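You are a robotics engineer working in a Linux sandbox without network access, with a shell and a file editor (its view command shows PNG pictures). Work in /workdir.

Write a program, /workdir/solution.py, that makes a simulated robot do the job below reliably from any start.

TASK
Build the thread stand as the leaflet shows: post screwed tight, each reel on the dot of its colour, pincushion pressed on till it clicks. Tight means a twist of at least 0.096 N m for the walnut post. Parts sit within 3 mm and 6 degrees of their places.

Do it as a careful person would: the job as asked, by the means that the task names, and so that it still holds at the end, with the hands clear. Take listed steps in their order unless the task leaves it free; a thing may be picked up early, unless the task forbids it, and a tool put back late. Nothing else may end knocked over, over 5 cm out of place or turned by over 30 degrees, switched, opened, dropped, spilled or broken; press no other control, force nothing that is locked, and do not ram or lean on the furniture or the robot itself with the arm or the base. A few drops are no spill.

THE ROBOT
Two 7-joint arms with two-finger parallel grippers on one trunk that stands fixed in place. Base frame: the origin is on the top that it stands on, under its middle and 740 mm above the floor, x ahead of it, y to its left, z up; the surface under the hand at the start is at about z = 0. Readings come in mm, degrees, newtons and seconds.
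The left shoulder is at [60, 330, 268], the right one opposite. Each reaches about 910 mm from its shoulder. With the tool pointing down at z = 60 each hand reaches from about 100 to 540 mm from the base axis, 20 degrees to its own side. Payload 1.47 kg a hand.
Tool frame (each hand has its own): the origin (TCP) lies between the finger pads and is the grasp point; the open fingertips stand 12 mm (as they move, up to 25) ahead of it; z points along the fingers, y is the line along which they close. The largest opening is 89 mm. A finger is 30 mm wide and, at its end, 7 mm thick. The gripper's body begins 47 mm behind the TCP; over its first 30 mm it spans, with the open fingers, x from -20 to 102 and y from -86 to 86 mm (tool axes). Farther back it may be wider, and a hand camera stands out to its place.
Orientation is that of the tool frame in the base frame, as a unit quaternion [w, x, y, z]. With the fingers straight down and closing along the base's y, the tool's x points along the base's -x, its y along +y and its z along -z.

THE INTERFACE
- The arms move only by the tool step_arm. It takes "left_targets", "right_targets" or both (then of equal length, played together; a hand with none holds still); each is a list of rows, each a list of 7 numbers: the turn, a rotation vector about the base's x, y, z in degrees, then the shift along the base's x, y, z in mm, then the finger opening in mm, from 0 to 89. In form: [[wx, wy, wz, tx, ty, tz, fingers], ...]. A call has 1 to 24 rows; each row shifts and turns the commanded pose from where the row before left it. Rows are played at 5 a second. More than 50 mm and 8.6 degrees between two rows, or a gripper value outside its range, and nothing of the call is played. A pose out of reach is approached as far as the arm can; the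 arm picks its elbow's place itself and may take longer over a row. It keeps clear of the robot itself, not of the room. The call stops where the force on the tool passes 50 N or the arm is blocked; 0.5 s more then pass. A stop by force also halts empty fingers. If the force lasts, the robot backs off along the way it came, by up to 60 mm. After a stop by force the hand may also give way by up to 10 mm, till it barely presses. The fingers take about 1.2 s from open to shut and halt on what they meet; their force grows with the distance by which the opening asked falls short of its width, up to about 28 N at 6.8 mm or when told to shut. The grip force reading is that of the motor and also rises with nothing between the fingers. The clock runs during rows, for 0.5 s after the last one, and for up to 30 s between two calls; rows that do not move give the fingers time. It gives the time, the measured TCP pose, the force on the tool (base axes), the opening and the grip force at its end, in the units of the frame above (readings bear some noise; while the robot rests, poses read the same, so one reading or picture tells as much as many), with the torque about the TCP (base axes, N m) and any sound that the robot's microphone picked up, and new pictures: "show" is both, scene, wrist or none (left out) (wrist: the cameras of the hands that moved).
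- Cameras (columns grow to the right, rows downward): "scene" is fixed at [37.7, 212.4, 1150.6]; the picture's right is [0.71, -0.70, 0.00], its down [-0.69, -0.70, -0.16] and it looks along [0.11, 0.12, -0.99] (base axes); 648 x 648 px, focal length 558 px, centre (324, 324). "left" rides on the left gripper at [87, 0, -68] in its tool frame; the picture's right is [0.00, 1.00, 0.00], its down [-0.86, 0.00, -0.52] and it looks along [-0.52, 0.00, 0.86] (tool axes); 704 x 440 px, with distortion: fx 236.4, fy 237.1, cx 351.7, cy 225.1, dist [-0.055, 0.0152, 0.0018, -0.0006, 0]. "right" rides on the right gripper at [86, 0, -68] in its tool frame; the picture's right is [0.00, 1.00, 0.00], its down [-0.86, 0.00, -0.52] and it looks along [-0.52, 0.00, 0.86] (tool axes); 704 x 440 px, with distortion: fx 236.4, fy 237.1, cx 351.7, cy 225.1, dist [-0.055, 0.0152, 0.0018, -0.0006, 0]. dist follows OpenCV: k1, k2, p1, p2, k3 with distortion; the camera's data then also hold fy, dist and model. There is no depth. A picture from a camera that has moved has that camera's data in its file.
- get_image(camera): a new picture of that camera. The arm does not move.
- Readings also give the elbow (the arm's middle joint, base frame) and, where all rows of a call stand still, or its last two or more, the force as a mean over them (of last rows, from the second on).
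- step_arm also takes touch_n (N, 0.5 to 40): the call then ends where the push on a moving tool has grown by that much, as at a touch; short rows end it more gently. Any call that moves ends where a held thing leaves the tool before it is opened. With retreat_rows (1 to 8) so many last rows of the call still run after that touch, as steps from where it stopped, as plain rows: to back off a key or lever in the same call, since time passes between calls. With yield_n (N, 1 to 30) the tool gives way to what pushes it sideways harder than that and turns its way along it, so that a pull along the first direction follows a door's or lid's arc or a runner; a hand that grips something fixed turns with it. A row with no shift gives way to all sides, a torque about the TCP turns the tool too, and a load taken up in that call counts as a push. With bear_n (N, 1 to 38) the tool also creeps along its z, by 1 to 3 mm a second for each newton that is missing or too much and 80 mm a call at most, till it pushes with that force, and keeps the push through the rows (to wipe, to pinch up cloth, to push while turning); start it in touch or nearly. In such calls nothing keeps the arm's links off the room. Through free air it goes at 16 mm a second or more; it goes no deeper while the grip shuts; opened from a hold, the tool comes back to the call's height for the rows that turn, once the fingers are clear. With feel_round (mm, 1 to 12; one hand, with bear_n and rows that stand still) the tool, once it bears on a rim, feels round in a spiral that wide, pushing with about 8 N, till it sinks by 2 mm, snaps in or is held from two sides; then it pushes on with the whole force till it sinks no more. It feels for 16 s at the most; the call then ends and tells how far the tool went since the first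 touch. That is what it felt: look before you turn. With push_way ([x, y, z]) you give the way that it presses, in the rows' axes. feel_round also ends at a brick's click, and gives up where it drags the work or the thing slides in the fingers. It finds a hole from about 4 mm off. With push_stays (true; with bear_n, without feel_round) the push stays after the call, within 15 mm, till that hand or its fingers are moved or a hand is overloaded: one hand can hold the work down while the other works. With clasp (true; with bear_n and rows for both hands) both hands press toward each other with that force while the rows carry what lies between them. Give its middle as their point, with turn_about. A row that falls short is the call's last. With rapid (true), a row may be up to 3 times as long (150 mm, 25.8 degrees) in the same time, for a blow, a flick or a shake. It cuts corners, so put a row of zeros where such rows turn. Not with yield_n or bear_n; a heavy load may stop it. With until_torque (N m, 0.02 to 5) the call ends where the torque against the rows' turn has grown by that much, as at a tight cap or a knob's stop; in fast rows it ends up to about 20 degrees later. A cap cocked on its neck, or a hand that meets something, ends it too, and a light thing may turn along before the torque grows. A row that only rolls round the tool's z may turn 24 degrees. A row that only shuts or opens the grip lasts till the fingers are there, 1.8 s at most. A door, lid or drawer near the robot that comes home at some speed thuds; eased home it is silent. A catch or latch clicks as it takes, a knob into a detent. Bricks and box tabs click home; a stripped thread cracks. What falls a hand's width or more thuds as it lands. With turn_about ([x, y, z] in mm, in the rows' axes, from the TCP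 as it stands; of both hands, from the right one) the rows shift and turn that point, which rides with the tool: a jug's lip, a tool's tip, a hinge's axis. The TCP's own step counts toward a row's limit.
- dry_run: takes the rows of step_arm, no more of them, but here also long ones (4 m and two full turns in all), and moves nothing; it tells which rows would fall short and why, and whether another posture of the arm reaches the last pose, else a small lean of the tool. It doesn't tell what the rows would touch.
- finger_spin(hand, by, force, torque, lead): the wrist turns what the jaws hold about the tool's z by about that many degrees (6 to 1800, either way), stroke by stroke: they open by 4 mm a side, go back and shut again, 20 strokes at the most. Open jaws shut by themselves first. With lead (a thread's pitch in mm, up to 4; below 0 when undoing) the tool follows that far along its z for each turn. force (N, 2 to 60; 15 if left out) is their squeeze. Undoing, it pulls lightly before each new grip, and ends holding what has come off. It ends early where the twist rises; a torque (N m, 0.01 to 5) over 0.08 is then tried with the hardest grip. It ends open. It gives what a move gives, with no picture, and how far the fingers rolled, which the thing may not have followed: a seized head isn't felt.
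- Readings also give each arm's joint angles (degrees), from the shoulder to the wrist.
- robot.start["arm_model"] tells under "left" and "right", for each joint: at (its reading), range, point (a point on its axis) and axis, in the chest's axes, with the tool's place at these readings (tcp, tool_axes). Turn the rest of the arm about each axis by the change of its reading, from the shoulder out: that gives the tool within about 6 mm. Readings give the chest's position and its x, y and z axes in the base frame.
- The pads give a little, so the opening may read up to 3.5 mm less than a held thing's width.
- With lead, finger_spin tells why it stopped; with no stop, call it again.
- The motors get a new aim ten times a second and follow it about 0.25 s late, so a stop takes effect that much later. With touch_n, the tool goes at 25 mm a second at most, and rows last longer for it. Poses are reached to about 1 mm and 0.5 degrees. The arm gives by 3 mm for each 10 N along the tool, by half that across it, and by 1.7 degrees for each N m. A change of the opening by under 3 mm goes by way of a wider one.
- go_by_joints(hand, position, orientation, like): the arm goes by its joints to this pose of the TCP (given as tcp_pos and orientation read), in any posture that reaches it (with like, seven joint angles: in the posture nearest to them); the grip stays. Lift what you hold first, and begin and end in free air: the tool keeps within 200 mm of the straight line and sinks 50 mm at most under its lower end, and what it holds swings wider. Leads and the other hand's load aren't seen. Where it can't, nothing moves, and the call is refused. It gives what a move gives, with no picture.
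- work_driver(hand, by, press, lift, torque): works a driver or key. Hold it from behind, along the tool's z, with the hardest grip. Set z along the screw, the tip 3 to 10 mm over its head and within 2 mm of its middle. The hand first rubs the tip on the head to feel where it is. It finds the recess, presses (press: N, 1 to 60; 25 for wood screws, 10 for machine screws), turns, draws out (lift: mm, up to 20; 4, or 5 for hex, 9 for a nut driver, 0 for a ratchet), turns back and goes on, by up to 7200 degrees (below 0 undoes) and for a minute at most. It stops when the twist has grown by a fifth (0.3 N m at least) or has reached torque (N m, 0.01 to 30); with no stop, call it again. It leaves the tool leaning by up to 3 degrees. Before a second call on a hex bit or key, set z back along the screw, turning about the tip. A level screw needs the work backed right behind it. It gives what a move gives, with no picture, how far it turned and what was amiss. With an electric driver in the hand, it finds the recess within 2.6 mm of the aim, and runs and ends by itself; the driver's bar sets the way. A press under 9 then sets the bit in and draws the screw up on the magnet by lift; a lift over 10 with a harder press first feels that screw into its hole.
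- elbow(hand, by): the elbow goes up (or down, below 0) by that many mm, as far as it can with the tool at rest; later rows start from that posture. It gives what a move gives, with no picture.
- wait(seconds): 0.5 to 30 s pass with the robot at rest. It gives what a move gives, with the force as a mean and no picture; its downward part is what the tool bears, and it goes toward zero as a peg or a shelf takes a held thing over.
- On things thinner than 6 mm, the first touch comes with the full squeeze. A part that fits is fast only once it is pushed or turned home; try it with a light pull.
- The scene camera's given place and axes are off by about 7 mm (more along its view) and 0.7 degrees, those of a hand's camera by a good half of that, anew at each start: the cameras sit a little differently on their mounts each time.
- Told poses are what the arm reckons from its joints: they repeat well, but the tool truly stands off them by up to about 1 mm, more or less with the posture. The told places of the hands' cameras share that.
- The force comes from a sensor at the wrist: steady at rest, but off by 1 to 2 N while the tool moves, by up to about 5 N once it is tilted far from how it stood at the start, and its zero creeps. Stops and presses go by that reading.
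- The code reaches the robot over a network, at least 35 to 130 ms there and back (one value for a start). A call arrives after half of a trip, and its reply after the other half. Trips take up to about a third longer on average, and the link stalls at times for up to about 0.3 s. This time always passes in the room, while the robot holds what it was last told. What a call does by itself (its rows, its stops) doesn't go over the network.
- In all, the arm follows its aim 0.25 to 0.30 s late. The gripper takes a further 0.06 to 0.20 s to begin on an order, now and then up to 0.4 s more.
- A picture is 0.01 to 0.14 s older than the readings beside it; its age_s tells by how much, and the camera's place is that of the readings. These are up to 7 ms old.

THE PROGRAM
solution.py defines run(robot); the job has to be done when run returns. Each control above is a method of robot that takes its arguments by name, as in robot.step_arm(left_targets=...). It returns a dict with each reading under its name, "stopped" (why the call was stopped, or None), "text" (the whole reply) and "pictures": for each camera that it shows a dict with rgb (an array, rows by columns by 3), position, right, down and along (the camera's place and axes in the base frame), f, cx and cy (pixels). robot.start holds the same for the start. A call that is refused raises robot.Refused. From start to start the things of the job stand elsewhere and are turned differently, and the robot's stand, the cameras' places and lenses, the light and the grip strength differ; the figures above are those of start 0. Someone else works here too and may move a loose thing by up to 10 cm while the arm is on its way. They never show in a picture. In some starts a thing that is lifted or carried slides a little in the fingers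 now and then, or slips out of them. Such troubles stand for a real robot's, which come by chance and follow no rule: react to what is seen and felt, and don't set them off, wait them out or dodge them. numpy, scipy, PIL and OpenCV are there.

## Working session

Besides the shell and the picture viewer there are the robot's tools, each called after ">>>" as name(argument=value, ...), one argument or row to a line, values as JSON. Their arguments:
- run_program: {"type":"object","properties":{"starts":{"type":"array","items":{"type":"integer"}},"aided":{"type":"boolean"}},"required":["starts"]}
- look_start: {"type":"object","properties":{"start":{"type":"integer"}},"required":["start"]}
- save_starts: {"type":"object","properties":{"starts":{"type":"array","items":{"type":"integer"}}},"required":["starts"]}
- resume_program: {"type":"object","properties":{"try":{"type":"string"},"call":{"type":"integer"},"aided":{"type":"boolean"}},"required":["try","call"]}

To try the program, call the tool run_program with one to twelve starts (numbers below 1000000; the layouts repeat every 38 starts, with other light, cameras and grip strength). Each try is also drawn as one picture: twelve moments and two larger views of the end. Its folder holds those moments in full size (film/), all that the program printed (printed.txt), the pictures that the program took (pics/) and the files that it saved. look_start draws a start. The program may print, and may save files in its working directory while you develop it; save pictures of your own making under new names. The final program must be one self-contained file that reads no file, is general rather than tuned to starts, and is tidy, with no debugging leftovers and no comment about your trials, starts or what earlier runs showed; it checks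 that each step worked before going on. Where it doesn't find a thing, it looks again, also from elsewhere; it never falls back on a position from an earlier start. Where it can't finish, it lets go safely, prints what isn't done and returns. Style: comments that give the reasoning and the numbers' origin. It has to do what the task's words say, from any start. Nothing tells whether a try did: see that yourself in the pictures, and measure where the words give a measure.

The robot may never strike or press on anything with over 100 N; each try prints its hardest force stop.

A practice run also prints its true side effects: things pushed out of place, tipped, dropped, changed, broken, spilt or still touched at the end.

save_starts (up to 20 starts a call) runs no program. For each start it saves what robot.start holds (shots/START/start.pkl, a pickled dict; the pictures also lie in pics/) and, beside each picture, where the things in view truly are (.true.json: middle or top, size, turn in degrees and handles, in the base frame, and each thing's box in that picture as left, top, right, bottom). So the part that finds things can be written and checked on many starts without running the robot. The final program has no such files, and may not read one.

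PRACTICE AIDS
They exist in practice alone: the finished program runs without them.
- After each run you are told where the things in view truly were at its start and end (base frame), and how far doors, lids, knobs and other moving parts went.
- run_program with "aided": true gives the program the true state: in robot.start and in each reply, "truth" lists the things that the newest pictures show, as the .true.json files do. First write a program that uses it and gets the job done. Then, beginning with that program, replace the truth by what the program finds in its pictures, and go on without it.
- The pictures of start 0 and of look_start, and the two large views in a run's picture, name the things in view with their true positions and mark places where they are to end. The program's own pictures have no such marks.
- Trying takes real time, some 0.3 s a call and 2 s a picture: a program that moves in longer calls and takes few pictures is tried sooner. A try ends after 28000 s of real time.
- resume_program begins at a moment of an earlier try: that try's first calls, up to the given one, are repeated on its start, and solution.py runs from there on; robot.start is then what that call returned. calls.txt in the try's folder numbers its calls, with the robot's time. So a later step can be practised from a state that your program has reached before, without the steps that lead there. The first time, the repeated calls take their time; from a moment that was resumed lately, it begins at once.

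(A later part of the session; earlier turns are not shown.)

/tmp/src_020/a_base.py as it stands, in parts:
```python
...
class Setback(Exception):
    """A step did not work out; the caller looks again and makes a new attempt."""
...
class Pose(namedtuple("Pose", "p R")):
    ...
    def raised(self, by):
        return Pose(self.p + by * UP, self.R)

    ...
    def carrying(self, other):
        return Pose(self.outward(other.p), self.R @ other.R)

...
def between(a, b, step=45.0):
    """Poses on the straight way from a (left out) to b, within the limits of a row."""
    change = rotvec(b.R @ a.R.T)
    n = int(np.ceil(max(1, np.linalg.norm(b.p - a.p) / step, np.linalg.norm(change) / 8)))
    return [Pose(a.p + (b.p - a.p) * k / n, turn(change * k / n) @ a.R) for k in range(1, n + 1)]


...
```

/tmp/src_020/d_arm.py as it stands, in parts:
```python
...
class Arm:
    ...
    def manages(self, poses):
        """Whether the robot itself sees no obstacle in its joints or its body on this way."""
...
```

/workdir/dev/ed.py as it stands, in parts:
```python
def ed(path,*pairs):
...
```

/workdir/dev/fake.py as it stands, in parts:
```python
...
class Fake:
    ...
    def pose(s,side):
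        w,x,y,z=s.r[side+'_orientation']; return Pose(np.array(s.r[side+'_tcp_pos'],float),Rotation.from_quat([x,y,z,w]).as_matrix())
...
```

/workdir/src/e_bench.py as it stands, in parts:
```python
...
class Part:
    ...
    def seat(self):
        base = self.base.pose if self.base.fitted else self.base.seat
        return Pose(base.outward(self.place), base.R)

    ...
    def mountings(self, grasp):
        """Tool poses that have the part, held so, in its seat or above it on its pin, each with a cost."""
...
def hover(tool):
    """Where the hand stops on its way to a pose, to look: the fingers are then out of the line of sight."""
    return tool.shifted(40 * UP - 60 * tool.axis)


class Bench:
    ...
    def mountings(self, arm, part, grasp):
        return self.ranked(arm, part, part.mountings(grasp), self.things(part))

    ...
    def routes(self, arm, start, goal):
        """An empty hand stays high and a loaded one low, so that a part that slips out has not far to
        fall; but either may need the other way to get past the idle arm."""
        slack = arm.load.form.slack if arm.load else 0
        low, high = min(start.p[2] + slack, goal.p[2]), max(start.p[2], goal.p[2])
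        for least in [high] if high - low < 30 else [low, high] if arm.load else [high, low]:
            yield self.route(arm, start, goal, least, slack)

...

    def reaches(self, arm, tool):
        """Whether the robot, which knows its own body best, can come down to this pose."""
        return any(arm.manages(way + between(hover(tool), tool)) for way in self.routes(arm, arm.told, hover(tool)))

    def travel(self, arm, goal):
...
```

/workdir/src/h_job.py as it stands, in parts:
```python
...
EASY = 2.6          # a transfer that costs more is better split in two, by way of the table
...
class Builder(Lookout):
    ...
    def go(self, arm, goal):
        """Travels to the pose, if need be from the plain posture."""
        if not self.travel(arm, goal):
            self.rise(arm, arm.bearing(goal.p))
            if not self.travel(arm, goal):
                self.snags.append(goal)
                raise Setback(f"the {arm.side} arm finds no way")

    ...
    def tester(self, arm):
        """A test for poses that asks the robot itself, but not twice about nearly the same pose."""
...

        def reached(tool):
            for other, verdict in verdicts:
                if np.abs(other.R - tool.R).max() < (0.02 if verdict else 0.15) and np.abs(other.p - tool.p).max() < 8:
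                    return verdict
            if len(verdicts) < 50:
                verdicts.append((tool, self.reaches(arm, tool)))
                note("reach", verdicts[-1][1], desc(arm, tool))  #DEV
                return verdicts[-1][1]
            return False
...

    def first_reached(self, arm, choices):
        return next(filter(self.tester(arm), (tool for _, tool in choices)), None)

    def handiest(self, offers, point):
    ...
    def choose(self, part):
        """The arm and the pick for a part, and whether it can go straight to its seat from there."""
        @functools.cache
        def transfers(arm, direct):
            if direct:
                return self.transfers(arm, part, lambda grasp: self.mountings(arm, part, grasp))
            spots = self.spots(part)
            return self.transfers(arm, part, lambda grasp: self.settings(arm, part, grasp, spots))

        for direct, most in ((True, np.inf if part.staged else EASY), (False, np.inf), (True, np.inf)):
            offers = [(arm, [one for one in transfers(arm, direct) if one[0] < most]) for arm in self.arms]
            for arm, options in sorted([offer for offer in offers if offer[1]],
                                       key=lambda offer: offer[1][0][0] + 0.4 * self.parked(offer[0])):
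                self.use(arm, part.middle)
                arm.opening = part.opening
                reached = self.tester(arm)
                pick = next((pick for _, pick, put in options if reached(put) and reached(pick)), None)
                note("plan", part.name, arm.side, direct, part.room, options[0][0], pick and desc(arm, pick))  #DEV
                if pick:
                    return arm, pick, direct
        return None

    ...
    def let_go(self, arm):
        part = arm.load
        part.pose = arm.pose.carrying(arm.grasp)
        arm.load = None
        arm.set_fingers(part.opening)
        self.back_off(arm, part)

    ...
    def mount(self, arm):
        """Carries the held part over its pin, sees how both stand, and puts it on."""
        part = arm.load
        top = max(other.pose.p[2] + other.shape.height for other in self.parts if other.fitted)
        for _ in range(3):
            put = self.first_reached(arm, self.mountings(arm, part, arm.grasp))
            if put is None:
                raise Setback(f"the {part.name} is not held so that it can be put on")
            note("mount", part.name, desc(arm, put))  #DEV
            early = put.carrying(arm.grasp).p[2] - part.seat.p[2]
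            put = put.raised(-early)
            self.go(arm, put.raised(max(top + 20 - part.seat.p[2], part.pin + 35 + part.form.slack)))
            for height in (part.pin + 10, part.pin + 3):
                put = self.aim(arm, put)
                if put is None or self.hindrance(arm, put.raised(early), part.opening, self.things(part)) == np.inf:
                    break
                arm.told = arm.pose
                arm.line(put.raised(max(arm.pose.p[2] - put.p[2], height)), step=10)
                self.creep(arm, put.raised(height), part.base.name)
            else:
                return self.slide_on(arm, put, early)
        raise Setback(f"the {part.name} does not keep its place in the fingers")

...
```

```bash
cd /workdir; awk '{t=$1+0} t>=529 && t<=620' runs/023_start253/log.txt | cut -c1-210 | awk '!/ dry / || n++%1==0' | sed 's/; another posture of the arm reaches the last pose/ AP/; s/hand would fall short: row [0-9]*//' | head -230
```

```text
530s #308 v49 dry left  (row 16: the arm would meet the other arm; short by 6.0 mm and 1.0 degrees; no clear posture reaches the last pose from here; it does w
530s #308 v49 reach False r616 th-77 roll-33 t0
530s #309 v49 dry left  (row 16: the arm would meet the other arm; short by 10.0 mm and 0.0 degrees; no clear posture reaches the last pose from here; it does 
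530s #309 v49 reach False r616 th-77 roll77 t0
530s #310 v49 dry left  (row 17: the arm would meet the other arm; short by 27.0 mm and 5.0 degrees; no clear posture reaches the last pose from here; it does 
530s #310 v49 reach False r616 th-77 roll-23 t0
530s #311 v49 dry left  (row 18: the arm would meet the other arm; short by 6.0 mm and 1.0 degrees; no clear posture reaches the last pose from here; it does w
530s #312 v49 dry left  (row 17: the arm would meet the other arm; short by 6.0 mm and 1.0 degrees; no clear posture reaches the last pose from here; it does w
530s #312 v49 reach False r616 th-77 roll-33 t0
530s #313 v49 dry left  (row 19: the arm would meet the other arm; short by 10.0 mm and 0.0 degrees; no clear posture reaches the last pose from here; it does 
530s #314 v49 dry left  (row 18: the arm would meet the other arm; short by 10.0 mm and 0.0 degrees; no clear posture reaches the last pose from here; it does 
530s #314 v49 reach False r616 th-77 roll77 t0
530s #315 v49 dry left  (row 18: the arm would meet the other arm; short by 12.0 mm and 1.0 degrees; no clear posture reaches the last pose from here; it does 
530s #316 v49 dry left  (row 17: the arm would meet the other arm; short by 14.0 mm and 1.0 degrees; no clear posture reaches the last pose from here; it does 
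530s #316 v49 reach False r616 th-77 roll87 t0
530s #317 v49 dry left  (row 18: the arm would meet the other arm; short by 19.0 mm and 1.0 degrees; no clear posture reaches the last pose from here; it does 
530s #318 v49 dry left  (row 17: the arm would meet the other arm; short by 19.0 mm and 1.0 degrees; no clear posture reaches the last pose from here; it does 
530s #318 v49 reach False r616 th-77 roll97 t0
530s #319 v49 dry left  (row 18: the arm would meet the other arm; short by 22.0 mm and 2.0 degrees; no clear posture reaches the last pose from here; it does 
530s #320 v49 dry left  (row 17: the arm would meet the other arm; short by 22.0 mm and 2.0 degrees; no clear posture reaches the last pose from here; it does 
530s #320 v49 reach False r616 th-77 roll107 t0
530s #321 v49 dry left  (row 19: the arm would meet the other arm; short by 27.0 mm and 5.0 degrees; no clear posture reaches the last pose from here; it does 
530s #322 v49 dry left  (row 19: the arm would meet the other arm; short by 27.0 mm and 5.0 degrees; no clear posture reaches the last pose from here; it does 
530s #322 v49 reach False r616 th-77 roll-23 t0
530s #323 v49 dry left  (row 19: the arm would meet the other arm; short by 37.0 mm and 8.0 degrees AP)
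530s #324 v49 dry left  (row 17: the arm would meet the other arm; short by 37.0 mm and 8.0 degrees AP)
530s #324 v49 reach False r614 th-76 roll-34 t10
530s #325 v49 dry left  (row 20: the arm would meet the other arm; short by 39.0 mm and 7.0 degrees; no clear posture reaches the last pose from here; it does 
530s #325 v49 reach False r618 th-77 roll-23 t-10
530s #326 v49 dry left  (row 16: the arm would meet the other arm; short by 16.0 mm and 2.0 degrees; no clear posture reaches the last pose from here; it does 
530s #326 v49 reach False r616 th-77 roll-13 t0
530s #327 v49 dry left  (row 17: the arm would meet the other arm; short by 20.0 mm and 2.0 degrees; no clear posture reaches the last pose from here; it does 
530s #328 v49 dry left  (row 17: the arm would meet the other arm; short by 20.0 mm and 2.0 degrees; no clear posture reaches the last pose from here; it does 
530s #328 v49 reach False r616 th-77 roll127 t0
530s #329 v49 dry left  (row 17: the arm would meet the other arm; short by 26.0 mm and 6.0 degrees; no clear posture reaches the last pose from here; it does 
530s #329 v49 reach False r616 th-77 roll-43 t0
530s #330 v49 dry left  (row 18: the arm would meet the other arm; short by 15.0 mm and 2.0 degrees; no clear posture reaches the last pose from here; it does 
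530s #331 v49 dry left  (row 18: the arm would meet the other arm; short by 15.0 mm and 2.0 degrees; no clear posture reaches the last pose from here; it does 
530s #331 v49 reach False r616 th-77 roll-13 t0
530s #332 v49 dry left  (row 18: the arm would meet the other arm; short by 38.0 mm and 6.0 degrees; no clear posture reaches the last pose from here; it does 
530s #332 v49 reach False r618 th-77 roll-13 t-10
530s #333 v49 dry left  (row 18: the arm would meet the other arm; short by 25.0 mm and 5.0 degrees AP)
530s #334 v49 dry left  (row 17: the arm would meet the other arm; short by 25.0 mm and 5.0 degrees AP)
530s #334 v49 reach False r614 th-76 roll-24 t10
530s #335 v49 dry left  (row 15: the arm would meet the other arm; short by 22.0 mm and 3.0 degrees; no clear posture reaches the last pose from here; it does 
530s #336 v49 dry left  (row 14: the arm would meet the other arm; short by 22.0 mm and 3.0 degrees; no clear posture reaches the last pose from here; it does 
530s #336 v49 reach False r616 th-77 roll147 t0
530s #337 v49 dry left  (row 18: the arm would meet the other arm; short by 7.0 mm and 1.0 degrees; no clear posture reaches the last pose from here; it does w
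530s #337 v49 reach False r618 th-77 roll-33 t-10
530s #338 v49 dry left  (row 18: the arm would meet the other arm; short by 12.0 mm and 3.0 degrees AP)
530s #339 v49 dry left  (row 16: the arm would meet the other arm; short by 12.0 mm and 3.0 degrees AP)
530s #339 v49 reach False r614 th-76 roll-44 t10
530s #340 v49 dry left  (row 18: the arm would meet the other arm; short by 26.0 mm and 6.0 degrees; no clear posture reaches the last pose from here; it does 
530s #341 v49 dry left  (row 16: the arm would meet the other arm; short by 26.0 mm and 6.0 degrees; no clear posture reaches the last pose from here; it does 
530s #341 v49 reach False r616 th-77 roll-43 t0
530s #342 v49 dry left  (row 18: the arm would meet the other arm; short by 35.0 mm and 5.0 degrees; no clear posture reaches the last pose from here; it does 
530s #342 v49 reach False r618 th-77 roll-3 t-10
530s #343 v49 dry left  (row 19: the arm would meet the other arm; short by 39.0 mm and 7.0 degrees; no clear posture reaches the last pose from here; it does 
530s #344 v49 dry left  (row 19: the arm would meet the other arm; short by 39.0 mm and 7.0 degrees; no clear posture reaches the last pose from here; it does 
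530s #344 v49 reach False r618 th-77 roll-23 t-10
530s #345 v49 reach True r616 th-76 roll86 t-10
530s #346 v49 reach True r282 th-35 roll35 t-10
530s #346 v49 plan yellow reel left True 16.00 1.17 r282 th-35 roll35 t-10
542s #349 v50 examine yellow reel 0.74 0.67 [290.3 170.9 20.4] 0.00
542s #349 v50 tint [6.9 -18.4 -6.9 18.4]
544s #351 v51 examine yellow reel 0.71 0.63 [290.8 170.6 21.4] 0.00
544s #351 v51 tint [6.9 -17.5 -6.9 17.5]
548s #353 v51 grip yellow reel 32.10 [-0.1 0.4 0.3]
550s #356 v51 dry left  (row 16: the arm would meet the other arm; short by 39.0 mm and 7.0 degrees; no clear posture reaches the last pose from here; it does 
550s #357 v51 dry left  (row 16: the arm would meet the other arm; short by 39.0 mm and 7.0 degrees; no clear posture reaches the last pose from here; it does 
550s #357 v51 reach False r618 th-77 roll-23 t-10
550s #358 v51 dry left  (row 16: the arm would meet the other arm; short by 37.0 mm and 6.0 degrees; no clear posture reaches the last pose from here; it does 
550s #359 v51 dry left  (row 16: the arm would meet the other arm; short by 37.0 mm and 6.0 degrees; no clear posture reaches the last pose from here; it does 
550s #359 v51 reach False r618 th-77 roll-13 t-10
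550s #360 v51 dry left  (row 16: the arm would meet the other arm; short by 34.0 mm and 5.0 degrees; no clear posture reaches the last pose from here; it does 
550s #361 v51 dry left  (row 16: the arm would meet the other arm; short by 34.0 mm and 5.0 degrees; no clear posture reaches the last pose from here; it does 
550s #361 v51 reach False r618 th-77 roll-3 t-10
550s #362 v51 dry left  (row 16: the arm would meet the other arm; short by 14.0 mm and 3.0 degrees; no clear posture reaches the last pose from here; it does 
550s #363 v51 dry left  (row 16: the arm would meet the other arm; short by 14.0 mm and 3.0 degrees; no clear posture reaches the last pose from here; it does 
550s #363 v51 reach False r618 th-77 roll-33 t-10
550s #364 v51 reach True r616 th-76 roll86 t-10
550s #364 v51 mount yellow reel r616 th-76 roll86 t-10
556s #367 v52 grasp yellow reel 0.63 0.63 32.10 [-0.3 -0.8 -0.1] [-0.0 0.0 -0.0]
556s #367 v52 stand foot 0.80 [-0.9 0.6 -0.2] [0.1 -0.1 0.0]
558s #369 v52 touch [1.7 2.3 81.4] [-0.1 0.4 0.0] 
558s #369 v52 SETBACK the hand was stopped on its way to the foot
561s #372 v52 reach True r526 th-57 roll-103 t-10
561s #372 v52 set down yellow reel r526 th-57 roll-103 t-10 [348.0 -109.9 48.5]
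567s #375 v53 grasp yellow reel 0.78 0.78 32.10 [-0.5 2.3 0.1] [-0.0 0.0 -0.1]
571s #377 v53 set [0.3 -0.5 1.0] [0.2 0.3 0.5] stopped in row 10 (left hand): the force on the tool changed
586s #385 v53 dry left  (row 7: the arm would meet the other arm; short by 26.0 mm and 5.0 degrees; no clear posture reaches the last pose from here; it does wi
586s #386 v53 dry left  (row 9: the arm would meet the other arm; short by 9.0 mm and 2.0 degrees; no clear posture reaches the last pose from here; it does wit
586s #386 v53 reach False r615 th-77 roll-33 t0
586s #387 v53 dry left  (row 7: the arm would meet the other arm; short by 12.0 mm and 2.0 degrees; no clear posture reaches the last pose from here; it does wi
586s #388 v53 dry left  (row 10: the arm would meet the other arm; short by 28.0 mm and 5.0 degrees; no clear posture reaches the last pose from here; it does 
586s #388 v53 reach False r615 th-77 roll-23 t0
586s #389 v53 dry left  (row 7: the arm would meet the other arm; short by 26.0 mm and 5.0 degrees; no clear posture reaches the last pose from here; it does wi
586s #390 v53 dry left  (row 9: the arm would meet the other arm; short by 9.0 mm and 2.0 degrees; no clear posture reaches the last pose from here; it does wit
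586s #390 v53 reach False r615 th-77 roll-33 t0
586s #391 v53 dry left  (row 7: the arm would meet the other arm; short by 12.0 mm and 2.0 degrees; no clear posture reaches the last pose from here; it does wi
586s #392 v53 dry left  (row 10: the arm would meet the other arm; short by 28.0 mm and 5.0 degrees; no clear posture reaches the last pose from here; it does 
586s #392 v53 reach False r615 th-77 roll-23 t0
586s #393 v53 dry left  (row 7: the arm would meet the other arm; short by 8.0 mm and 2.0 degrees AP)
586s #394 v53 dry left  (row 10: the arm would meet the other arm; short by 34.0 mm and 8.0 degrees AP)
586s #394 v53 reach False r613 th-77 roll-33 t10
586s #395 v53 dry left  (row 13: the arm would meet the other arm; short by 7.0 mm and 3.0 degrees; no clear posture reaches the last pose from here; it does w
586s #396 v53 dry left  (row 12: the arm would meet the other arm; short by 5.0 mm and 2.0 degrees; no clear posture reaches the last pose from here; it does w
586s #396 v53 reach False r615 th-77 roll117 t0
586s #397 v53 dry left  (row 7: the arm is stretched; short by 34.0 mm and 6.0 degrees; no clear posture reaches the last pose from here; it does with the tool 
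586s #398 v53 dry left  (row 10: the arm would meet the other arm; short by 34.0 mm and 6.0 degrees; no clear posture reaches the last pose from here; it does 
586s #398 v53 reach False r617 th-77 roll-23 t-10
586s #399 v53 dry left  (row 7: the arm would meet the other arm; short by 15.0 mm and 2.0 degrees; no clear posture reaches the last pose from here; it does wi
586s #400 v53 dry left  (row 10: the arm would meet the other arm; short by 15.0 mm and 2.0 degrees; no clear posture reaches the last pose from here; it does 
586s #400 v53 reach False r615 th-77 roll-13 t0
586s #401 v53 dry left  (row 8: the arm would meet the other arm; short by 10.0 mm and 3.0 degrees; no clear posture reaches the last pose from here; it does wi
586s #402 v53 dry left  (row 8: the arm would meet the other arm; short by 27.0 mm and 7.0 degrees; no clear posture reaches the last pose from here; it does wi
586s #402 v53 reach False r615 th-77 roll-43 t0
586s #403 v53 dry left  (row 15: the arm would meet the other arm; short by 9.0 mm and 4.0 degrees; no clear posture reaches the last pose from here; it does w
586s #404 v53 dry left  (row 14: the arm would meet the other arm; short by 5.0 mm and 2.0 degrees; no clear posture reaches the last pose from here; it does w
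586s #404 v53 reach False r615 th-77 roll137 t0
586s #405 v53 dry left  (row 7: the arm would meet the other arm; short by 15.0 mm and 2.0 degrees; no clear posture reaches the last pose from here; it does wi
586s #406 v53 dry left  (row 10: the arm would meet the other arm; short by 15.0 mm and 2.0 degrees; no clear posture reaches the last pose from here; it does 
586s #406 v53 reach False r615 th-77 roll-13 t0
586s #407 v53 dry left  (row 8: the arm would meet the other arm; short by 40.0 mm and 0.0 degrees AP)
586s #408 v53 dry left  (row 10: the arm would meet the other arm; short by 25.0 mm and 5.0 degrees AP)
586s #408 v53 reach False r613 th-77 roll-23 t10
586s #409 v53 dry left  (row 7: the arm is stretched; short by 38.0 mm and 5.0 degrees; no clear posture reaches the last pose from here; it does with the tool 
586s #410 v53 dry left  (row 10: the arm would meet the other arm; short by 36.0 mm and 5.0 degrees; no clear posture reaches the last pose from here; it does 
586s #410 v53 reach False r617 th-77 roll-13 t-10
586s #411 v53 dry left  (row 17: the arm would meet the other arm; short by 7.0 mm and 3.0 degrees; no clear posture reaches the last pose from here; it does w
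586s #412 v53 dry left  (row 16: the arm would meet the other arm; short by 8.0 mm and 4.0 degrees; no clear posture reaches the last pose from here; it does w
586s #412 v53 reach False r615 th-77 roll147 t0
586s #413 v53 dry left  (row 7: the arm would meet the other arm; short by 34.0 mm and 7.0 degrees; no clear posture reaches the last pose from here; it does wi
586s #414 v53 dry left  (row 9: the arm would meet the other arm; short by 9.0 mm and 2.0 degrees; no clear posture reaches the last pose from here; it does wit
586s #414 v53 reach False r617 th-77 roll-33 t-10
586s #415 v53 dry left  (row 9: the arm would meet the other arm; short by 18.0 mm and 5.0 degrees AP)
586s #416 v53 dry left  (row 8: the arm would meet the other arm; short by 16.0 mm and 4.0 degrees AP)
586s #416 v53 reach False r614 th-77 roll-43 t10
586s #417 v53 dry left  (row 6: the arm would meet the other arm; short by 5.0 mm and 0.0 degrees; no clear posture reaches the last pose from here; it does wit
586s #418 v53 dry left  (row 10: the arm would meet the other arm; short by 36.0 mm and 3.0 degrees; no clear posture reaches the last pose from here; it does 
586s #418 v53 reach False r617 th-77 roll-3 t-10
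586s #419 v53 dry left  (row 8: the arm would meet the other arm; short by 10.0 mm and 3.0 degrees; no clear posture reaches the last pose from here; it does wi
586s #420 v53 dry left  (row 8: the arm would meet the other arm; short by 27.0 mm and 7.0 degrees; no clear posture reaches the last pose from here; it does wi
586s #420 v53 reach False r615 th-77 roll-43 t0
586s #421 v53 dry left  (row 7: the arm is stretched; short by 34.0 mm and 6.0 degrees; no clear posture reaches the last pose from here; it does with the tool 
586s #422 v53 dry left  (row 10: the arm would meet the other arm; short by 34.0 mm and 6.0 degrees; no clear posture reaches the last pose from here; it does 
586s #422 v53 reach False r617 th-77 roll-23 t-10
586s #423 v53 dry left  (row 7: the arm is stretched; short by 38.0 mm and 5.0 degrees; no clear posture reaches the last pose from here; it does with the tool 
586s #424 v53 dry left  (row 10: the arm would meet the other arm; short by 35.0 mm and 5.0 degrees; no clear posture reaches the last pose from here; it does 
586s #424 v53 reach False r617 th-77 roll-13 t-10
586s #425 v53 dry left  (row 7: the arm would meet the other arm; short by 34.0 mm and 7.0 degrees; no clear posture reaches the last pose from here; it does wi
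586s #426 v53 dry left  (row 9: the arm would meet the other arm; short by 11.0 mm and 2.0 degrees; no clear posture reaches the last pose from here; it does wi
586s #426 v53 reach False r617 th-77 roll-33 t-10
586s #427 v53 dry left  (row 9: the arm would meet the other arm; short by 33.0 mm and 0.0 degrees AP)
586s #428 v53 dry left  (row 10: the arm would meet the other arm; short by 13.0 mm and 2.0 degrees AP)
586s #428 v53 reach False r613 th-77 roll-13 t10
586s #429 v53 dry left  (row 9: the arm would meet the other arm; short by 40.0 mm and 0.0 degrees; no clear posture reaches the last pose from here; it does wi
586s #430 v53 dry left  (row 11: the arm would meet the other arm; short by 13.0 mm and 3.0 degrees; no clear posture reaches the last pose from here; it does 
586s #430 v53 reach False r615 th-77 roll77 t0
586s #431 v53 dry left  (row 10: the arm would meet the other arm; short by 5.0 mm and 2.0 degrees AP)
586s #432 v53 dry left  (row 9: the arm would meet the other arm; short by 7.0 mm and 2.0 degrees AP)
586s #432 v53 reach False r614 th-76 roll-64 t10
586s #433 v53 dry left  (row 6: the arm would meet the other arm; short by 5.0 mm and 0.0 degrees; no clear posture reaches the last pose from here; it does wit
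586s #434 v53 dry left  (row 10: the arm would meet the other arm; short by 36.0 mm and 3.0 degrees; no clear posture reaches the last pose from here; it does 
586s #434 v53 reach False r617 th-77 roll-3 t-10
586s #435 v53 dry left  (row 7: the arm would meet the other arm; short by 26.0 mm and 2.0 degrees; no clear posture reaches the last pose from here; it does wi
586s #436 v53 dry left  (row 10: the arm would meet the other arm; short by 19.0 mm and 2.0 degrees; no clear posture reaches the last pose from here; it does 
586s #436 v53 reach False r615 th-77 roll-3 t0
586s #437 v53 dry left  (row 9: the arm would meet the other arm; short by 43.0 mm and 0.0 degrees; no clear posture reaches the last pose from here; it does wi
586s #438 v53 dry left  (row 11: the arm would meet the other arm; short by 13.0 mm and 3.0 degrees; no clear posture reaches the last pose from here; it does 
586s #438 v53 reach False r615 th-77 roll77 t0
586s #439 v53 dry left  (row 15: the arm would meet the other arm; short by 6.0 mm and 3.0 degrees; no clear posture reaches the last pose from here; it does w
586s #440 v53 dry left  (row 15: the arm would meet the other arm; short by 15.0 mm and 7.0 degrees; no clear posture reaches the last pose from here; it does 
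586s #440 v53 reach False r617 th-77 roll147 t10
586s #441 v53 dry left  (row 9: the arm would meet the other arm; short by 6.0 mm and 2.0 degrees; no clear posture reaches the last pose from here; it does wit
586s #442 v53 dry left  (row 9: the arm would meet the other arm; short by 12.0 mm and 3.0 degrees; no clear posture reaches the last pose from here; it does wi
586s #442 v53 reach False r615 th-77 roll87 t0
586s #443 v53 dry left  (row 10: the arm would meet the other arm; short by 9.0 mm and 3.0 degrees; no clear posture reaches the last pose from here; it does w
586s #444 v53 dry left  (row 10: the arm would meet the other arm; short by 18.0 mm and 5.0 degrees; no clear posture reaches the last pose from here; it does 
586s #444 v53 reach False r615 th-77 roll97 t0
586s #445 v53 dry left  (row 18: the arm would meet the other arm; short by 4.0 mm and 2.0 degrees; no clear posture reaches the last pose from here; it does w
586s #446 v53 dry left  (row 17: the arm would meet the other arm; short by 10.0 mm and 5.0 degrees; no clear posture reaches the last pose from here; it does 
586s #446 v53 reach False r615 th-77 roll157 t0
586s #447 v53 reach True r615 th-76 roll86 t-10
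586s #448 v53 reach True r525 th-57 roll-108 t-10
586s #448 v53 plan yellow reel left True 16.00 1.24 r525 th-57 roll-108 t-10
599s #451 v54 examine yellow reel 0.82 0.75 [348.6 -108.6 20.5] 0.00
599s #451 v54 tint [5.9 -16.8 -5.9 16.8]
601s #453 v55 examine yellow reel 0.83 0.77 [348.2 -108.6 21.8] 0.00
601s #453 v55 tint [6.5 -18.5 -6.5 18.5]
604s #455 v55 grip yellow reel 31.50 [-0.2 0.5 0.1]
607s #458 v55 dry left  (row 7: the arm would meet the other arm; short by 19.0 mm and 5.0 degrees; no clear posture reaches the last pose from here; it does wi
607s #459 v55 dry left  (row 8: the arm would meet the other arm; short by 19.0 mm and 5.0 degrees; no clear posture reaches the last pose from here; it does wi
607s #459 v55 reach False r617 th-77 roll-23 t-10
607s #460 v55 dry left  (row 8: the arm would meet the other arm; short by 14.0 mm and 5.0 degrees; no clear posture reaches the last pose from here; it does wi
607s #461 v55 dry left  (row 9: the arm would meet the other arm; short by 14.0 mm and 5.0 degrees; no clear posture reaches the last pose from here; it does wi
607s #461 v55 reach False r618 th-77 roll-13 t-10
607s #462 v55 dry left  (row 11: the arm would meet the other arm; short by 12.0 mm and 4.0 degrees; no clear posture reaches the last pose from here; it does 
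607s #463 v55 dry left  (row 12: the arm would meet the other arm; short by 12.0 mm and 4.0 degrees; no clear posture reaches the last pose from here; it does 
607s #463 v55 reach False r618 th-77 roll-3 t-10
607s #464 v55 dry left  (row 8: the arm would meet the other arm; short by 11.0 mm and 3.0 degrees; no clear posture reaches the last pose from here; it does wi
607s #465 v55 dry left  (row 8: the arm would meet the other arm; short by 11.0 mm and 3.0 degrees; no clear posture reaches the last pose from here; it does wi
607s #465 v55 reach False r617 th-77 roll-33 t-10
607s #466 v55 dry left  (row 7: the arm would meet the other arm; short by 19.0 mm and 5.0 degrees; no clear posture reaches the last pose from here; it does wi
607s #467 v55 dry left  (row 9: the arm would meet the other arm; short by 19.0 mm and 5.0 degrees; no clear posture reaches the last pose from here; it does wi
607s #467 v55 reach False r617 th-77 roll-23 t-10
607s #468 v55 dry left  (row 8: the arm would meet the other arm; short by 14.0 mm and 5.0 degrees; no clear posture reaches the last pose from here; it does wi
607s #469 v55 dry left  (row 10: the arm would meet the other arm; short by 16.0 mm and 5.0 degrees; no clear posture reaches the last pose from here; it does 
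607s #469 v55 reach False r618 th-77 roll-13 t-10
607s #470 v55 dry left  (row 8: the arm would meet the other arm; short by 11.0 mm and 3.0 degrees; no clear posture reaches the last pose from here; it does wi
607s #471 v55 dry left  (row 8: the arm would meet the other arm; short by 11.0 mm and 3.0 degrees; no clear posture reaches the last pose from here; it does wi
607s #471 v55 reach False r617 th-77 roll-33 t-10
607s #472 v55 dry left  (row 11: the arm would meet the other arm; short by 12.0 mm and 4.0 degrees; no clear posture reaches the last pose from here; it does 
607s #473 v55 dry left  (row 13: the arm would meet the other arm; short by 12.0 mm and 4.0 degrees; no clear posture reaches the last pose from here; it does 
607s #473 v55 reach False r618 th-77 roll-3 t-10
607s #474 v55 reach True r615 th-76 roll86 t-10
607s #474 v55 mount yellow reel r615 th-76 roll86 t-10
607s #475 v55 dry left  (row 24: the arm would meet the other arm; short by 12.0 mm and 0.0 degrees; no clear posture reaches the last pose from here; it does 
607s #476 v55 dry left  (row 24: the arm would meet the other arm; short by 20.0 mm and 0.0 degrees; no clear posture reaches the last pose from here; it does 
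617s #482 v55 dry left  (row 12: the arm would meet the other arm; short by 22.0 mm and 0.0 degrees; no clear posture reaches the last pose from here; it does 
617s #483 v55 dry left  (row 12: the arm would meet the other arm; short by 21.0 mm and 0.0 degrees; no clear posture reaches the last pose from here; it does 
617s #483 v55 SETBACK the left arm finds no way
620s #486 v55 reach True r471 th-58 roll98 t-10
620s #486 v55 set down yellow reel r471 th-58 roll98 t-10 [311.9 -68.4 48.5]
```

```bash
cd /workdir; awk '{t=$1+0} t>=949 && t<=1200' runs/023_start253/log.txt | grep -v " dry \| tint " | cut -c1-170 | head -120; grep -h "yellow" runs/0{15,19,20}_start{5,195,204}/log.txt 2>/dev/null| grep "plan\|mount"
```

```text
949s #1011 v79 WIDTH yellow reel 31.50 0.00 [314.7 -85.4 327.0] stopped in row 8 (right hand): the held thing left the tool; the commanded pose is now the
949s #1011 v79 SOUND heard: thud
949s #1011 v79 SETBACK the right arm stopped on its way up: stopped in row 8 (right hand): the held thing left the tool; the commanded pose is now the measured one
975s #1033 v84 found yellow reel ? 0.78 [376.7 -178.8 16.5] 89.81 [14.0 -15.6 -14.0 15.6]
1003s #1049 v89 found yellow reel  0.71 [376.4 -178.6 16.7] 89.85 [13.8 -16.1 -13.8 16.1]
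1025s #1055 v89 reach True r360 th35 roll-55 t60
1025s #1056 v89 reach True r350 th26 roll95 t-28
1025s #1056 v89 plan yellow reel right False 16.00 0.80 r350 th26 roll95 t-28
1029s #1059 v90 examine yellow reel 0.79 0.72 [376.3 -178.5 16.4] 89.75
1031s #1061 v91 examine yellow reel 0.79 0.72 [375.7 -178.0 17.2] 90.13
1035s #1063 v91 grip yellow reel 30.90 [-0.1 -1.0 -0.3]
1037s #1066 v91 reach True r360 th35 roll-55 t60
1037s #1066 v91 set down yellow reel r360 th35 roll-55 t60 [355.8 -124.8 26.8]
1043s #1069 v92 grasp yellow reel 0.78 0.78 30.90 [-0.3 -0.3 -0.6] [0.0 -0.0 0.2]
1047s #1071 v92 set [0.2 0.5 0.5] [-0.1 -1.0 0.4] stopped in row 11 (right hand): the force on the tool change
1057s #1077 v92 straighten refused
1082s #1086 v92 reach False r615 th-77 roll117 t0
1082s #1088 v92 reach False r615 th-77 roll-33 t0
1082s #1090 v92 reach False r615 th-77 roll-23 t0
1082s #1092 v92 reach False r614 th-76 roll-54 t10
1082s #1094 v92 reach False r615 th-77 roll-33 t0
1082s #1096 v92 reach False r615 th-77 roll-23 t0
1082s #1098 v92 reach False r617 th-77 roll-23 t-10
1082s #1100 v92 reach False r615 th-77 roll-13 t0
1082s #1102 v92 reach False r615 th-77 roll-43 t0
1082s #1104 v92 reach False r613 th-77 roll-33 t10
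1082s #1106 v92 reach False r615 th-77 roll137 t0
1082s #1108 v92 reach False r615 th-77 roll-13 t0
1082s #1110 v92 reach False r617 th-77 roll-13 t-10
1082s #1112 v92 reach False r615 th-77 roll147 t0
1082s #1114 v92 reach False r617 th-77 roll-33 t-10
1082s #1116 v92 reach False r617 th-77 roll-3 t-10
1082s #1118 v92 reach False r615 th-77 roll-43 t0
1082s #1120 v92 reach False r613 th-77 roll-23 t10
1082s #1122 v92 reach False r617 th-77 roll-23 t-10
1082s #1124 v92 reach False r617 th-77 roll-13 t-10
1082s #1126 v92 reach False r617 th-77 roll-33 t-10
1082s #1128 v92 reach False r617 th-77 roll-3 t-10
1082s #1130 v92 reach False r615 th-77 roll-3 t0
1082s #1132 v92 reach False r613 th-77 roll-13 t10
1082s #1134 v92 reach False r612 th-76 roll-44 t18
1082s #1136 v92 reach False r617 th-77 roll147 t10
1082s #1138 v92 reach False r615 th-77 roll157 t0
1082s #1140 v92 reach False r609 th-77 roll37 t40
1082s #1142 v92 reach False r613 th-77 roll157 t-10
1082s #1144 v92 reach False r607 th-77 roll37 t60
1082s #1146 v92 reach False r615 th-77 roll77 t0
1082s #1148 v92 reach False r615 th-77 roll77 t0
1082s #1150 v92 reach False r615 th-77 roll87 t0
1082s #1152 v92 reach False r615 th-77 roll97 t0
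1082s #1154 v92 reach False r615 th-76 roll86 t-10
1082s #1156 v92 reach False r615 th-77 roll87 t0
1082s #1158 v92 reach False r614 th-76 roll-74 t18
1082s #1160 v92 reach False r616 th-76 roll76 t-10
1082s #1162 v92 reach False r615 th-76 roll-84 t10
1082s #1164 v92 reach False r616 th-76 roll-104 t10
1082s #1164 v92 plan yellow reel left True 16.00 2.25 None
1112s #1176 v92 reach True r156 th20 roll100 t40
1112s #1177 v92 reach True r366 th34 roll-64 t40
1112s #1177 v92 plan yellow reel right True 16.00 4.48 r366 th34 roll-64 t40
1116s #1180 v93 examine yellow reel 0.97 0.90 [370.1 -129.6 21.4] 0.00
1118s #1182 v94 examine yellow reel 0.98 0.93 [370.0 -129.6 21.8] 0.00
1122s #1184 v94 grip yellow reel 31.50 [-0.1 -1.0 -0.2]
1124s #1187 v94 reach True r156 th21 roll99 t40
1124s #1187 v94 mount yellow reel r156 th21 roll99 t40
1135s #1197 v95 grasp yellow reel 0.60 0.80 31.50 [-1.5 -0.7 -3.2] [0.0 1.1 -3.3]
1135s #1197 v95 stand foot 0.76 [0.7 -1.1 0.6] [0.0 -0.0 0.2]
1140s #1200 v96 grasp yellow reel 0.58 0.69 31.50 [-1.7 -0.2 0.2] [-0.0 5.9 0.7]
1140s #1200 v96 stand foot 0.82 [0.1 -0.2 0.8] [0.1 -0.2 -0.2]
1143s #1202 v96 touch [-0.1 0.1 0.7] [1.1 -0.4 0.2] stopped in row 2 (right hand): the force on the tool changed by as much as was asked; the commanded pose now lies on t
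1143s #1202 v96 SETBACK the hand was stopped on its way to the foot
1146s #1206 v96 reach True r357 th38 roll-38 t33
1146s #1206 v96 set down yellow reel r357 th38 roll-38 t33 [342.1 -110.8 46.7]
1152s #1209 v97 grasp yellow reel 0.45 0.86 31.50 [3.8 0.3 -1.0] [-0.0 -6.9 -0.3]
1156s #1211 v97 set [0.4 -0.7 1.3] [0.4 -1.0 0.3] stopped in row 10 (right hand): the force on the tool change
1189s #1226 v97 reach False r617 th-77 roll117 t0
1189s #1228 v97 reach False r616 th-76 roll-54 t10
1189s #1230 v97 reach False r617 th-77 roll-33 t0
1189s #1232 v97 reach False r617 th-77 roll-23 t0
1189s #1234 v97 reach False r617 th-77 roll-33 t0
1189s #1236 v97 reach False r615 th-77 roll-33 t10
1189s #1238 v97 reach False r617 th-77 roll-23 t0
1189s #1240 v97 reach False r619 th-77 roll-23 t-10
1189s #1242 v97 reach False r617 th-77 roll-13 t0
1189s #1244 v97 reach False r617 th-77 roll-43 t0
1189s #1246 v97 reach False r617 th-77 roll137 t0
1189s #1248 v97 reach False r617 th-77 roll-13 t0
1189s #1250 v97 reach False r619 th-77 roll-13 t-10
1189s #1252 v97 reach False r615 th-77 roll-23 t10
1189s #1254 v97 reach False r619 th-77 roll-33 t-10
1189s #1256 v97 reach False r617 th-77 roll147 t0
1189s #1258 v97 reach False r617 th-77 roll-43 t0
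1189s #1260 v97 reach False r619 th-77 roll-23 t-10
1189s #1262 v97 reach False r619 th-77 roll-13 t-10
1189s #1264 v97 reach False r619 th-77 roll-33 t-10
1189s #1266 v97 reach False r615 th-77 roll-13 t10
1189s #1268 v97 reach False r619 th-77 roll147 t10
1189s #1270 v97 reach False r614 th-76 roll-44 t18
1189s #1272 v97 reach False r617 th-77 roll157 t0
1189s #1274 v97 reach False r619 th-77 roll-3 t-10
1189s #1276 v97 reach False r615 th-77 roll157 t-10
1189s #1278 v97 reach False r617 th-77 roll-3 t0
1189s #1280 v97 reach False r619 th-77 roll-3 t-10
1189s #1282 v97 reach False r617 th-77 roll77 t0
1189s #1284 v97 reach False r617 th-77 roll77 t0
1189s #1286 v97 reach False r617 th-77 roll87 t0
1189s #1288 v97 reach False r617 th-77 roll97 t0
1189s #1290 v97 reach False r617 th-76 roll86 t-10
1189s #1292 v97 reach False r617 th-77 roll87 t0
1189s #1294 v97 reach False r616 th-76 roll-74 t18
1189s #1296 v97 reach False r617 th-76 roll76 t-10
1189s #1298 v97 reach False r617 th-76 roll-84 t10
1189s #1300 v97 reach False r617 th-76 roll-104 t10
1189s #1300 v97 plan yellow reel left True 16.00 2.25 None
500s #293 v46 plan yellow reel left True 16.00 2.16 None
525s #306 v46 plan yellow reel right False 16.00 0.82 r437 th91 roll-31 t0
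572s #413 v49 plan yellow reel left True 16.00 1.27 None
600s #426 v49 plan yellow reel right True 16.00 4.38 r496 th63 roll-63 t10
650s #534 v52 plan yellow reel left True 16.00 1.27 None
678s #548 v52 plan yellow reel right True 16.00 4.38 r496 th63 roll-63 t10
689s #558 v54 mount yellow reel r156 th22 roll-142 t10
732s #662 v56 plan yellow reel left True 16.00 1.23 None
762s #675 v56 plan yellow reel right True 16.00 4.44 r457 th52 roll-52 t40
772s #685 v58 mount yellow reel r156 th20 roll100 t40
520s #294 v46 plan yellow reel right False 16.00 0.93 r436 th91 roll-31 t-0
566s #384 v49 plan yellow reel left True 16.00 1.86 None
595s #397 v49 plan yellow reel right True 16.00 5.47 r502 th66 roll-66 t40
654s #436 v56 plan yellow reel left True 16.00 2.44 None
654s #438 v56 plan yellow reel left False 16.00 0.71 r234 th-37 roll37 t-10
676s #509 v59 plan yellow reel left True 16.00 1.85 None
711s #521 v59 plan yellow reel right True 16.00 5.47 r546 th66 roll-66 t40
722s #531 v61 mount yellow reel r148 th20 roll100 t40
521s #292 v57 plan yellow reel left True 16.00 1.99 None
528s #299 v57 plan yellow reel left False 16.00 2.03 r146 th-93 roll33 t-28
558s #335 v60 plan yellow reel left True 16.00 0.60 r347 th-39 roll39 t0
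570s #351 v62 mount yellow reel r584 th-74 roll-106 t0
650s #394 v67 plan yellow reel left True 16.00 2.55 r464 th-57 roll-50 t60
662s #404 v69 mount yellow reel r576 th-75 roll-135 t-30
```

```bash
cd /workdir; cat > /tmp/e.py <<'E'
from ed import ed
ed('e_bench.py',
'''    def reaches(self, arm, tool):
        """Whether the robot, which knows its own body best, can come down to this pose."""
        return any(arm.manages(way + between(hover(tool), tool)) for way in self.routes(arm, arm.told, hover(tool)))
''','''    def reaches(self, arm, tool, stop):
        """Whether the robot, which knows its own body best, can come down to this pose from the stop above it."""
        return any(arm.manages(way + between(stop, tool)) for way in self.routes(arm, arm.told, stop))
''',
'''                self.snags.append(goal)
                raise Setback(f"the {arm.side} arm stopped on its way: ''','''                if "left the tool" not in arm.stopped:
                    self.snags.append(goal)
                raise Setback(f"the {arm.side} arm stopped on its way: ''')
ed('h_job.py',
'''        def reached(tool):
''','''        def reached(tool, approach=hover):
''',
'verdicts.append((tool, self.reaches(arm, tool)))','verdicts.append((tool, self.reaches(arm, tool, approach(tool))))',
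'''    def first_reached(self, arm, choices):
        return next(filter(self.tester(arm), (tool for _, tool in choices)), None)
''','''    def first_reached(self, arm, choices, approach=hover):
        reached = self.tester(arm)
        return next((tool for _, tool in choices if reached(tool, approach)), None)

    def over_pin(self, part):
        """The approach to a mounting: from so high that the part clears the stand, wherever that may now be."""
        top = max(other.pose.p[2] + other.shape.height for other in self.parts if other.fitted)
        return lambda put: put.raised(max(top + 20 - part.seat.p[2], part.pin + 35 + part.form.slack))
''',
'''        for direct, most in ((True, np.inf if part.staged else EASY), (False, np.inf), (True, np.inf)):
            offers = [(arm, [one for one in transfers(arm, direct) if one[0] < most]) for arm in self.arms]
''','''        # The costs are gone through in bands, so that one arm's poor ways don't come before the other's fair ones.
        limits = (0, EASY, 2 * EASY, 3 * EASY, np.inf)
        bands = [(True, least, most) for least, most in zip(limits, limits[1:])]
        bands.insert(len(bands) if part.staged else 1, (False, 0, np.inf))
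        for direct, least, most in bands:
            offers = [(arm, [one for one in transfers(arm, direct) if least <= one[0] < most]) for arm in self.arms]
''',
'''                reached = self.tester(arm)
                pick = next((pick for _, pick, put in options if reached(put) and reached(pick)), None)
''','''                reached, approach = self.tester(arm), self.over_pin(part) if direct else hover
                pick = next((pick for _, pick, put in options if reached(put, approach) and reached(pick)), None)
''',
'''        part = arm.load
        top = max(other.pose.p[2] + other.shape.height for other in self.parts if other.fitted)
        for _ in range(3):
            put = self.first_reached(arm, self.mountings(arm, part, arm.grasp))
''','''        part = arm.load
        approach = self.over_pin(part)
        for _ in range(3):
            put = self.first_reached(arm, self.mountings(arm, part, arm.grasp), approach)
''',
'''            early = put.carrying(arm.grasp).p[2] - part.seat.p[2]
            put = put.raised(-early)
            self.go(arm, put.raised(max(top + 20 - part.seat.p[2], part.pin + 35 + part.form.slack)))
''','''            self.go(arm, approach(put))
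            early = put.carrying(arm.grasp).p[2] - part.seat.p[2]
            put = put.raised(-early)
''')
E
cd dev; PYTHONPATH=. python /tmp/e.py; cd ..; ./build.sh; grep -n "reaches(" src/*.py; awk 'length>120 && !/#DEV/' src/*.py; cat dev/fake.py | head -60; grep -h "mount yellow" runs/0*/log.txt | awk '{print $7,$8,$9,$10}' | sort | uniq -c | sort -k2 | head -70
```

```text
2160 solution.py
src/e_bench.py:333:    def reaches(self, arm, tool, stop):
src/h_job.py:40:                verdicts.append((tool, self.reaches(arm, tool, approach(tool))))
from plan import *
import h
class Fake:
    class Refused(Exception): pass
    def __init__(s,st):
        s.start=st; s.r=dict(st); s.B=None; s.t=0
    def pose(s,side):
        w,x,y,z=s.r[side+'_orientation']; return Pose(np.array(s.r[side+'_tcp_pos'],float),Rotation.from_quat([x,y,z,w]).as_matrix())
    def put(s,side,P):
        x,y,z,w=Rotation.from_matrix(P.R).as_quat(); s.r=dict(s.r); s.r[side+'_orientation']=[w,x,y,z]; s.r[side+'_tcp_pos']=list(P.p)
        a=[a for a in s.B.arms if a.side==side][0]; j=list(s.r[side+'_joint angles']); j[0]=a.sense*a.bearing(a.posture(P)[0]); j[4]=0; j[5]=80; s.r[side+'_joint angles']=j; s.r['stopped']=None; s.r['text']='heard click'
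    def step_arm(s,**k):
        side='left' if 'left_targets' in k else 'right'; P=s.pose(side); rows=k[side+'_targets']; assert 1<=len(rows)<=24
        for r in rows:
            assert np.linalg.norm(r[:3])<=8.6 and np.linalg.norm(r[3:6])<=50,r
            P=Pose(P.p+r[3:6],turn(r[:3])@P.R)
        s.put(side,P); s.r[side+'_gripper_width']=r[6] or s.cur.form.width; s.t+=len(rows)*.2+.6; return s.r
    def dry_run(s,**k): return {'text':'ok'}
    def go_by_joints(s,**k): return s.r
    def finger_spin(s,**k): s.r=dict(s.r,stopped='torque asked'); return s.r
h.sounds=h.tail=lambda a:''
class T(Builder):
    def look(s,arm): return None
    def examine(s,v,p): s.robot.cur=p
    def mind_neighbours(s,*a): pass
    def measure_grasp(s,*a): return True
    def measure_stand(s,*a): pass
    def get_bearings(s,*a): s.foot_found=s.foot.pose.p; s.robot.cur=s.foot
    def check_seat(s,v,p): p.pose=p.seat; p.fast=True
for s in map(int,sys.argv[1:]):
    B=bench(s,T); B.robot=Fake(B.robot.start); B.robot.B=B; B.widen_swings()
    for a in B.arms: a.robot=B.robot
    log=[]; h.note=lambda *a: log.append(' '.join(map(h._f,a))) if a[0] in('plan','SETBACK','set down','mount','drag') else None
    B.build(); print(s,round(B.robot.t),[p.name for p in B.parts if not p.fitted]); print('\n'.join(log))
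      1 r148 th20 roll100 t40
      1 r149 th20 roll110 t40
      1 r149 th21 roll89 t40
      1 r151 th22 roll108 t40
      1 r155 th22 roll-12 t-10
      2 r156 th20 roll100 t40
      2 r156 th21 roll99 t40
      1 r156 th22 roll-142 t10
      1 r186 th29 roll81 t40
      1 r223 th-65 roll-45 t-10
      1 r224 th-47 roll-53 t-10
      6 r224 th-48 roll-52 t-10
      6 r225 th-48 roll-52 t-10
      1 r229 th-63 roll-57 t-10
      1 r230 th-65 roll-55 t-10
      1 r231 th-65 roll-55 t-10
      1 r233 th-62 roll-58 t-10
      1 r235 th-61 roll-69 t-10
      1 r236 th-61 roll-69 t-10
      1 r237 th-44 roll-66 t-10
      1 r237 th-63 roll-57 t-18
      1 r237 th-65 roll-55 t-10
      1 r238 th-65 roll-55 t-10
      3 r239 th-65 roll-55 t-10
      1 r240 th-65 roll-55 t-10
      1 r240 th-66 roll-44 t-18
      1 r245 th-42 roll-78 t-10
      1 r246 th-42 roll-78 t-10
      1 r247 th-42 roll-78 t-10
      1 r249 th-40 roll-80 t-10
      1 r253 th-40 roll-90 t-10
      1 r513 th73 roll-153 t-18
      2 r514 th73 roll-153 t-18
      1 r515 th73 roll-153 t-18
      1 r516 th73 roll-153 t-18
      1 r526 th28 roll-108 t-10
      1 r527 th27 roll-107 t-10
      3 r527 th28 roll-108 t-10
      1 r531 th27 roll-107 t-10
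      1 r532 th27 roll-107 t-10
      2 r532 th27 roll-97 t-10
      1 r554 th20 roll-100 t-10
      2 r561 th23 roll-103 t-10
      1 r562 th23 roll-103 t-10
      1 r576 th-75 roll-135 t-30
      1 r584 th-74 roll-106 t0
      1 r584 th-74 roll74 t-0
      1 r586 th-74 roll-16 t-10
      1 r613 th-77 roll157 t-10
      4 r615 th-76 roll86 t-10
      1 r615 th-77 roll87 t-10
      1 r616 th-76 roll86 t-10
      1 r620 th-41 roll-29 t-10
      1 r621 th-77 roll87 t-10
      1 r625 th-42 roll-38 t-10
      1 r633 th-41 roll-9 t0
      1 r634 th-41 roll-9 t-0
```

```bash
cd /workdir; ls; cat build.sh; wc -l src/*.py solution.py; ls runs | tail -5
```

```text
build.sh
dev
pics
runs
shots
solution.py
src
start0
#!/bin/bash
# ./build.sh -> development build with log; ./build.sh final -> without the #DEV lines
cd /workdir
if [ "$1" = final ]; then cat src/*.py | grep -v '#DEV$' > solution.py; else cat src/*.py dev/wrap.py "$@" > solution.py; fi
python -m py_compile solution.py && wc -l solution.py; rm -rf __pycache__
   148 src/a_base.py
   176 src/b_shapes.py
   201 src/c_view.py
   165 src/d_arm.py
   411 src/e_bench.py
   274 src/f_sight.py
   313 src/g_lookout.py
   427 src/h_job.py
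  2160 solution.py
  4275 total
023_start230
023_start231
023_start232
023_start234
023_start253
```

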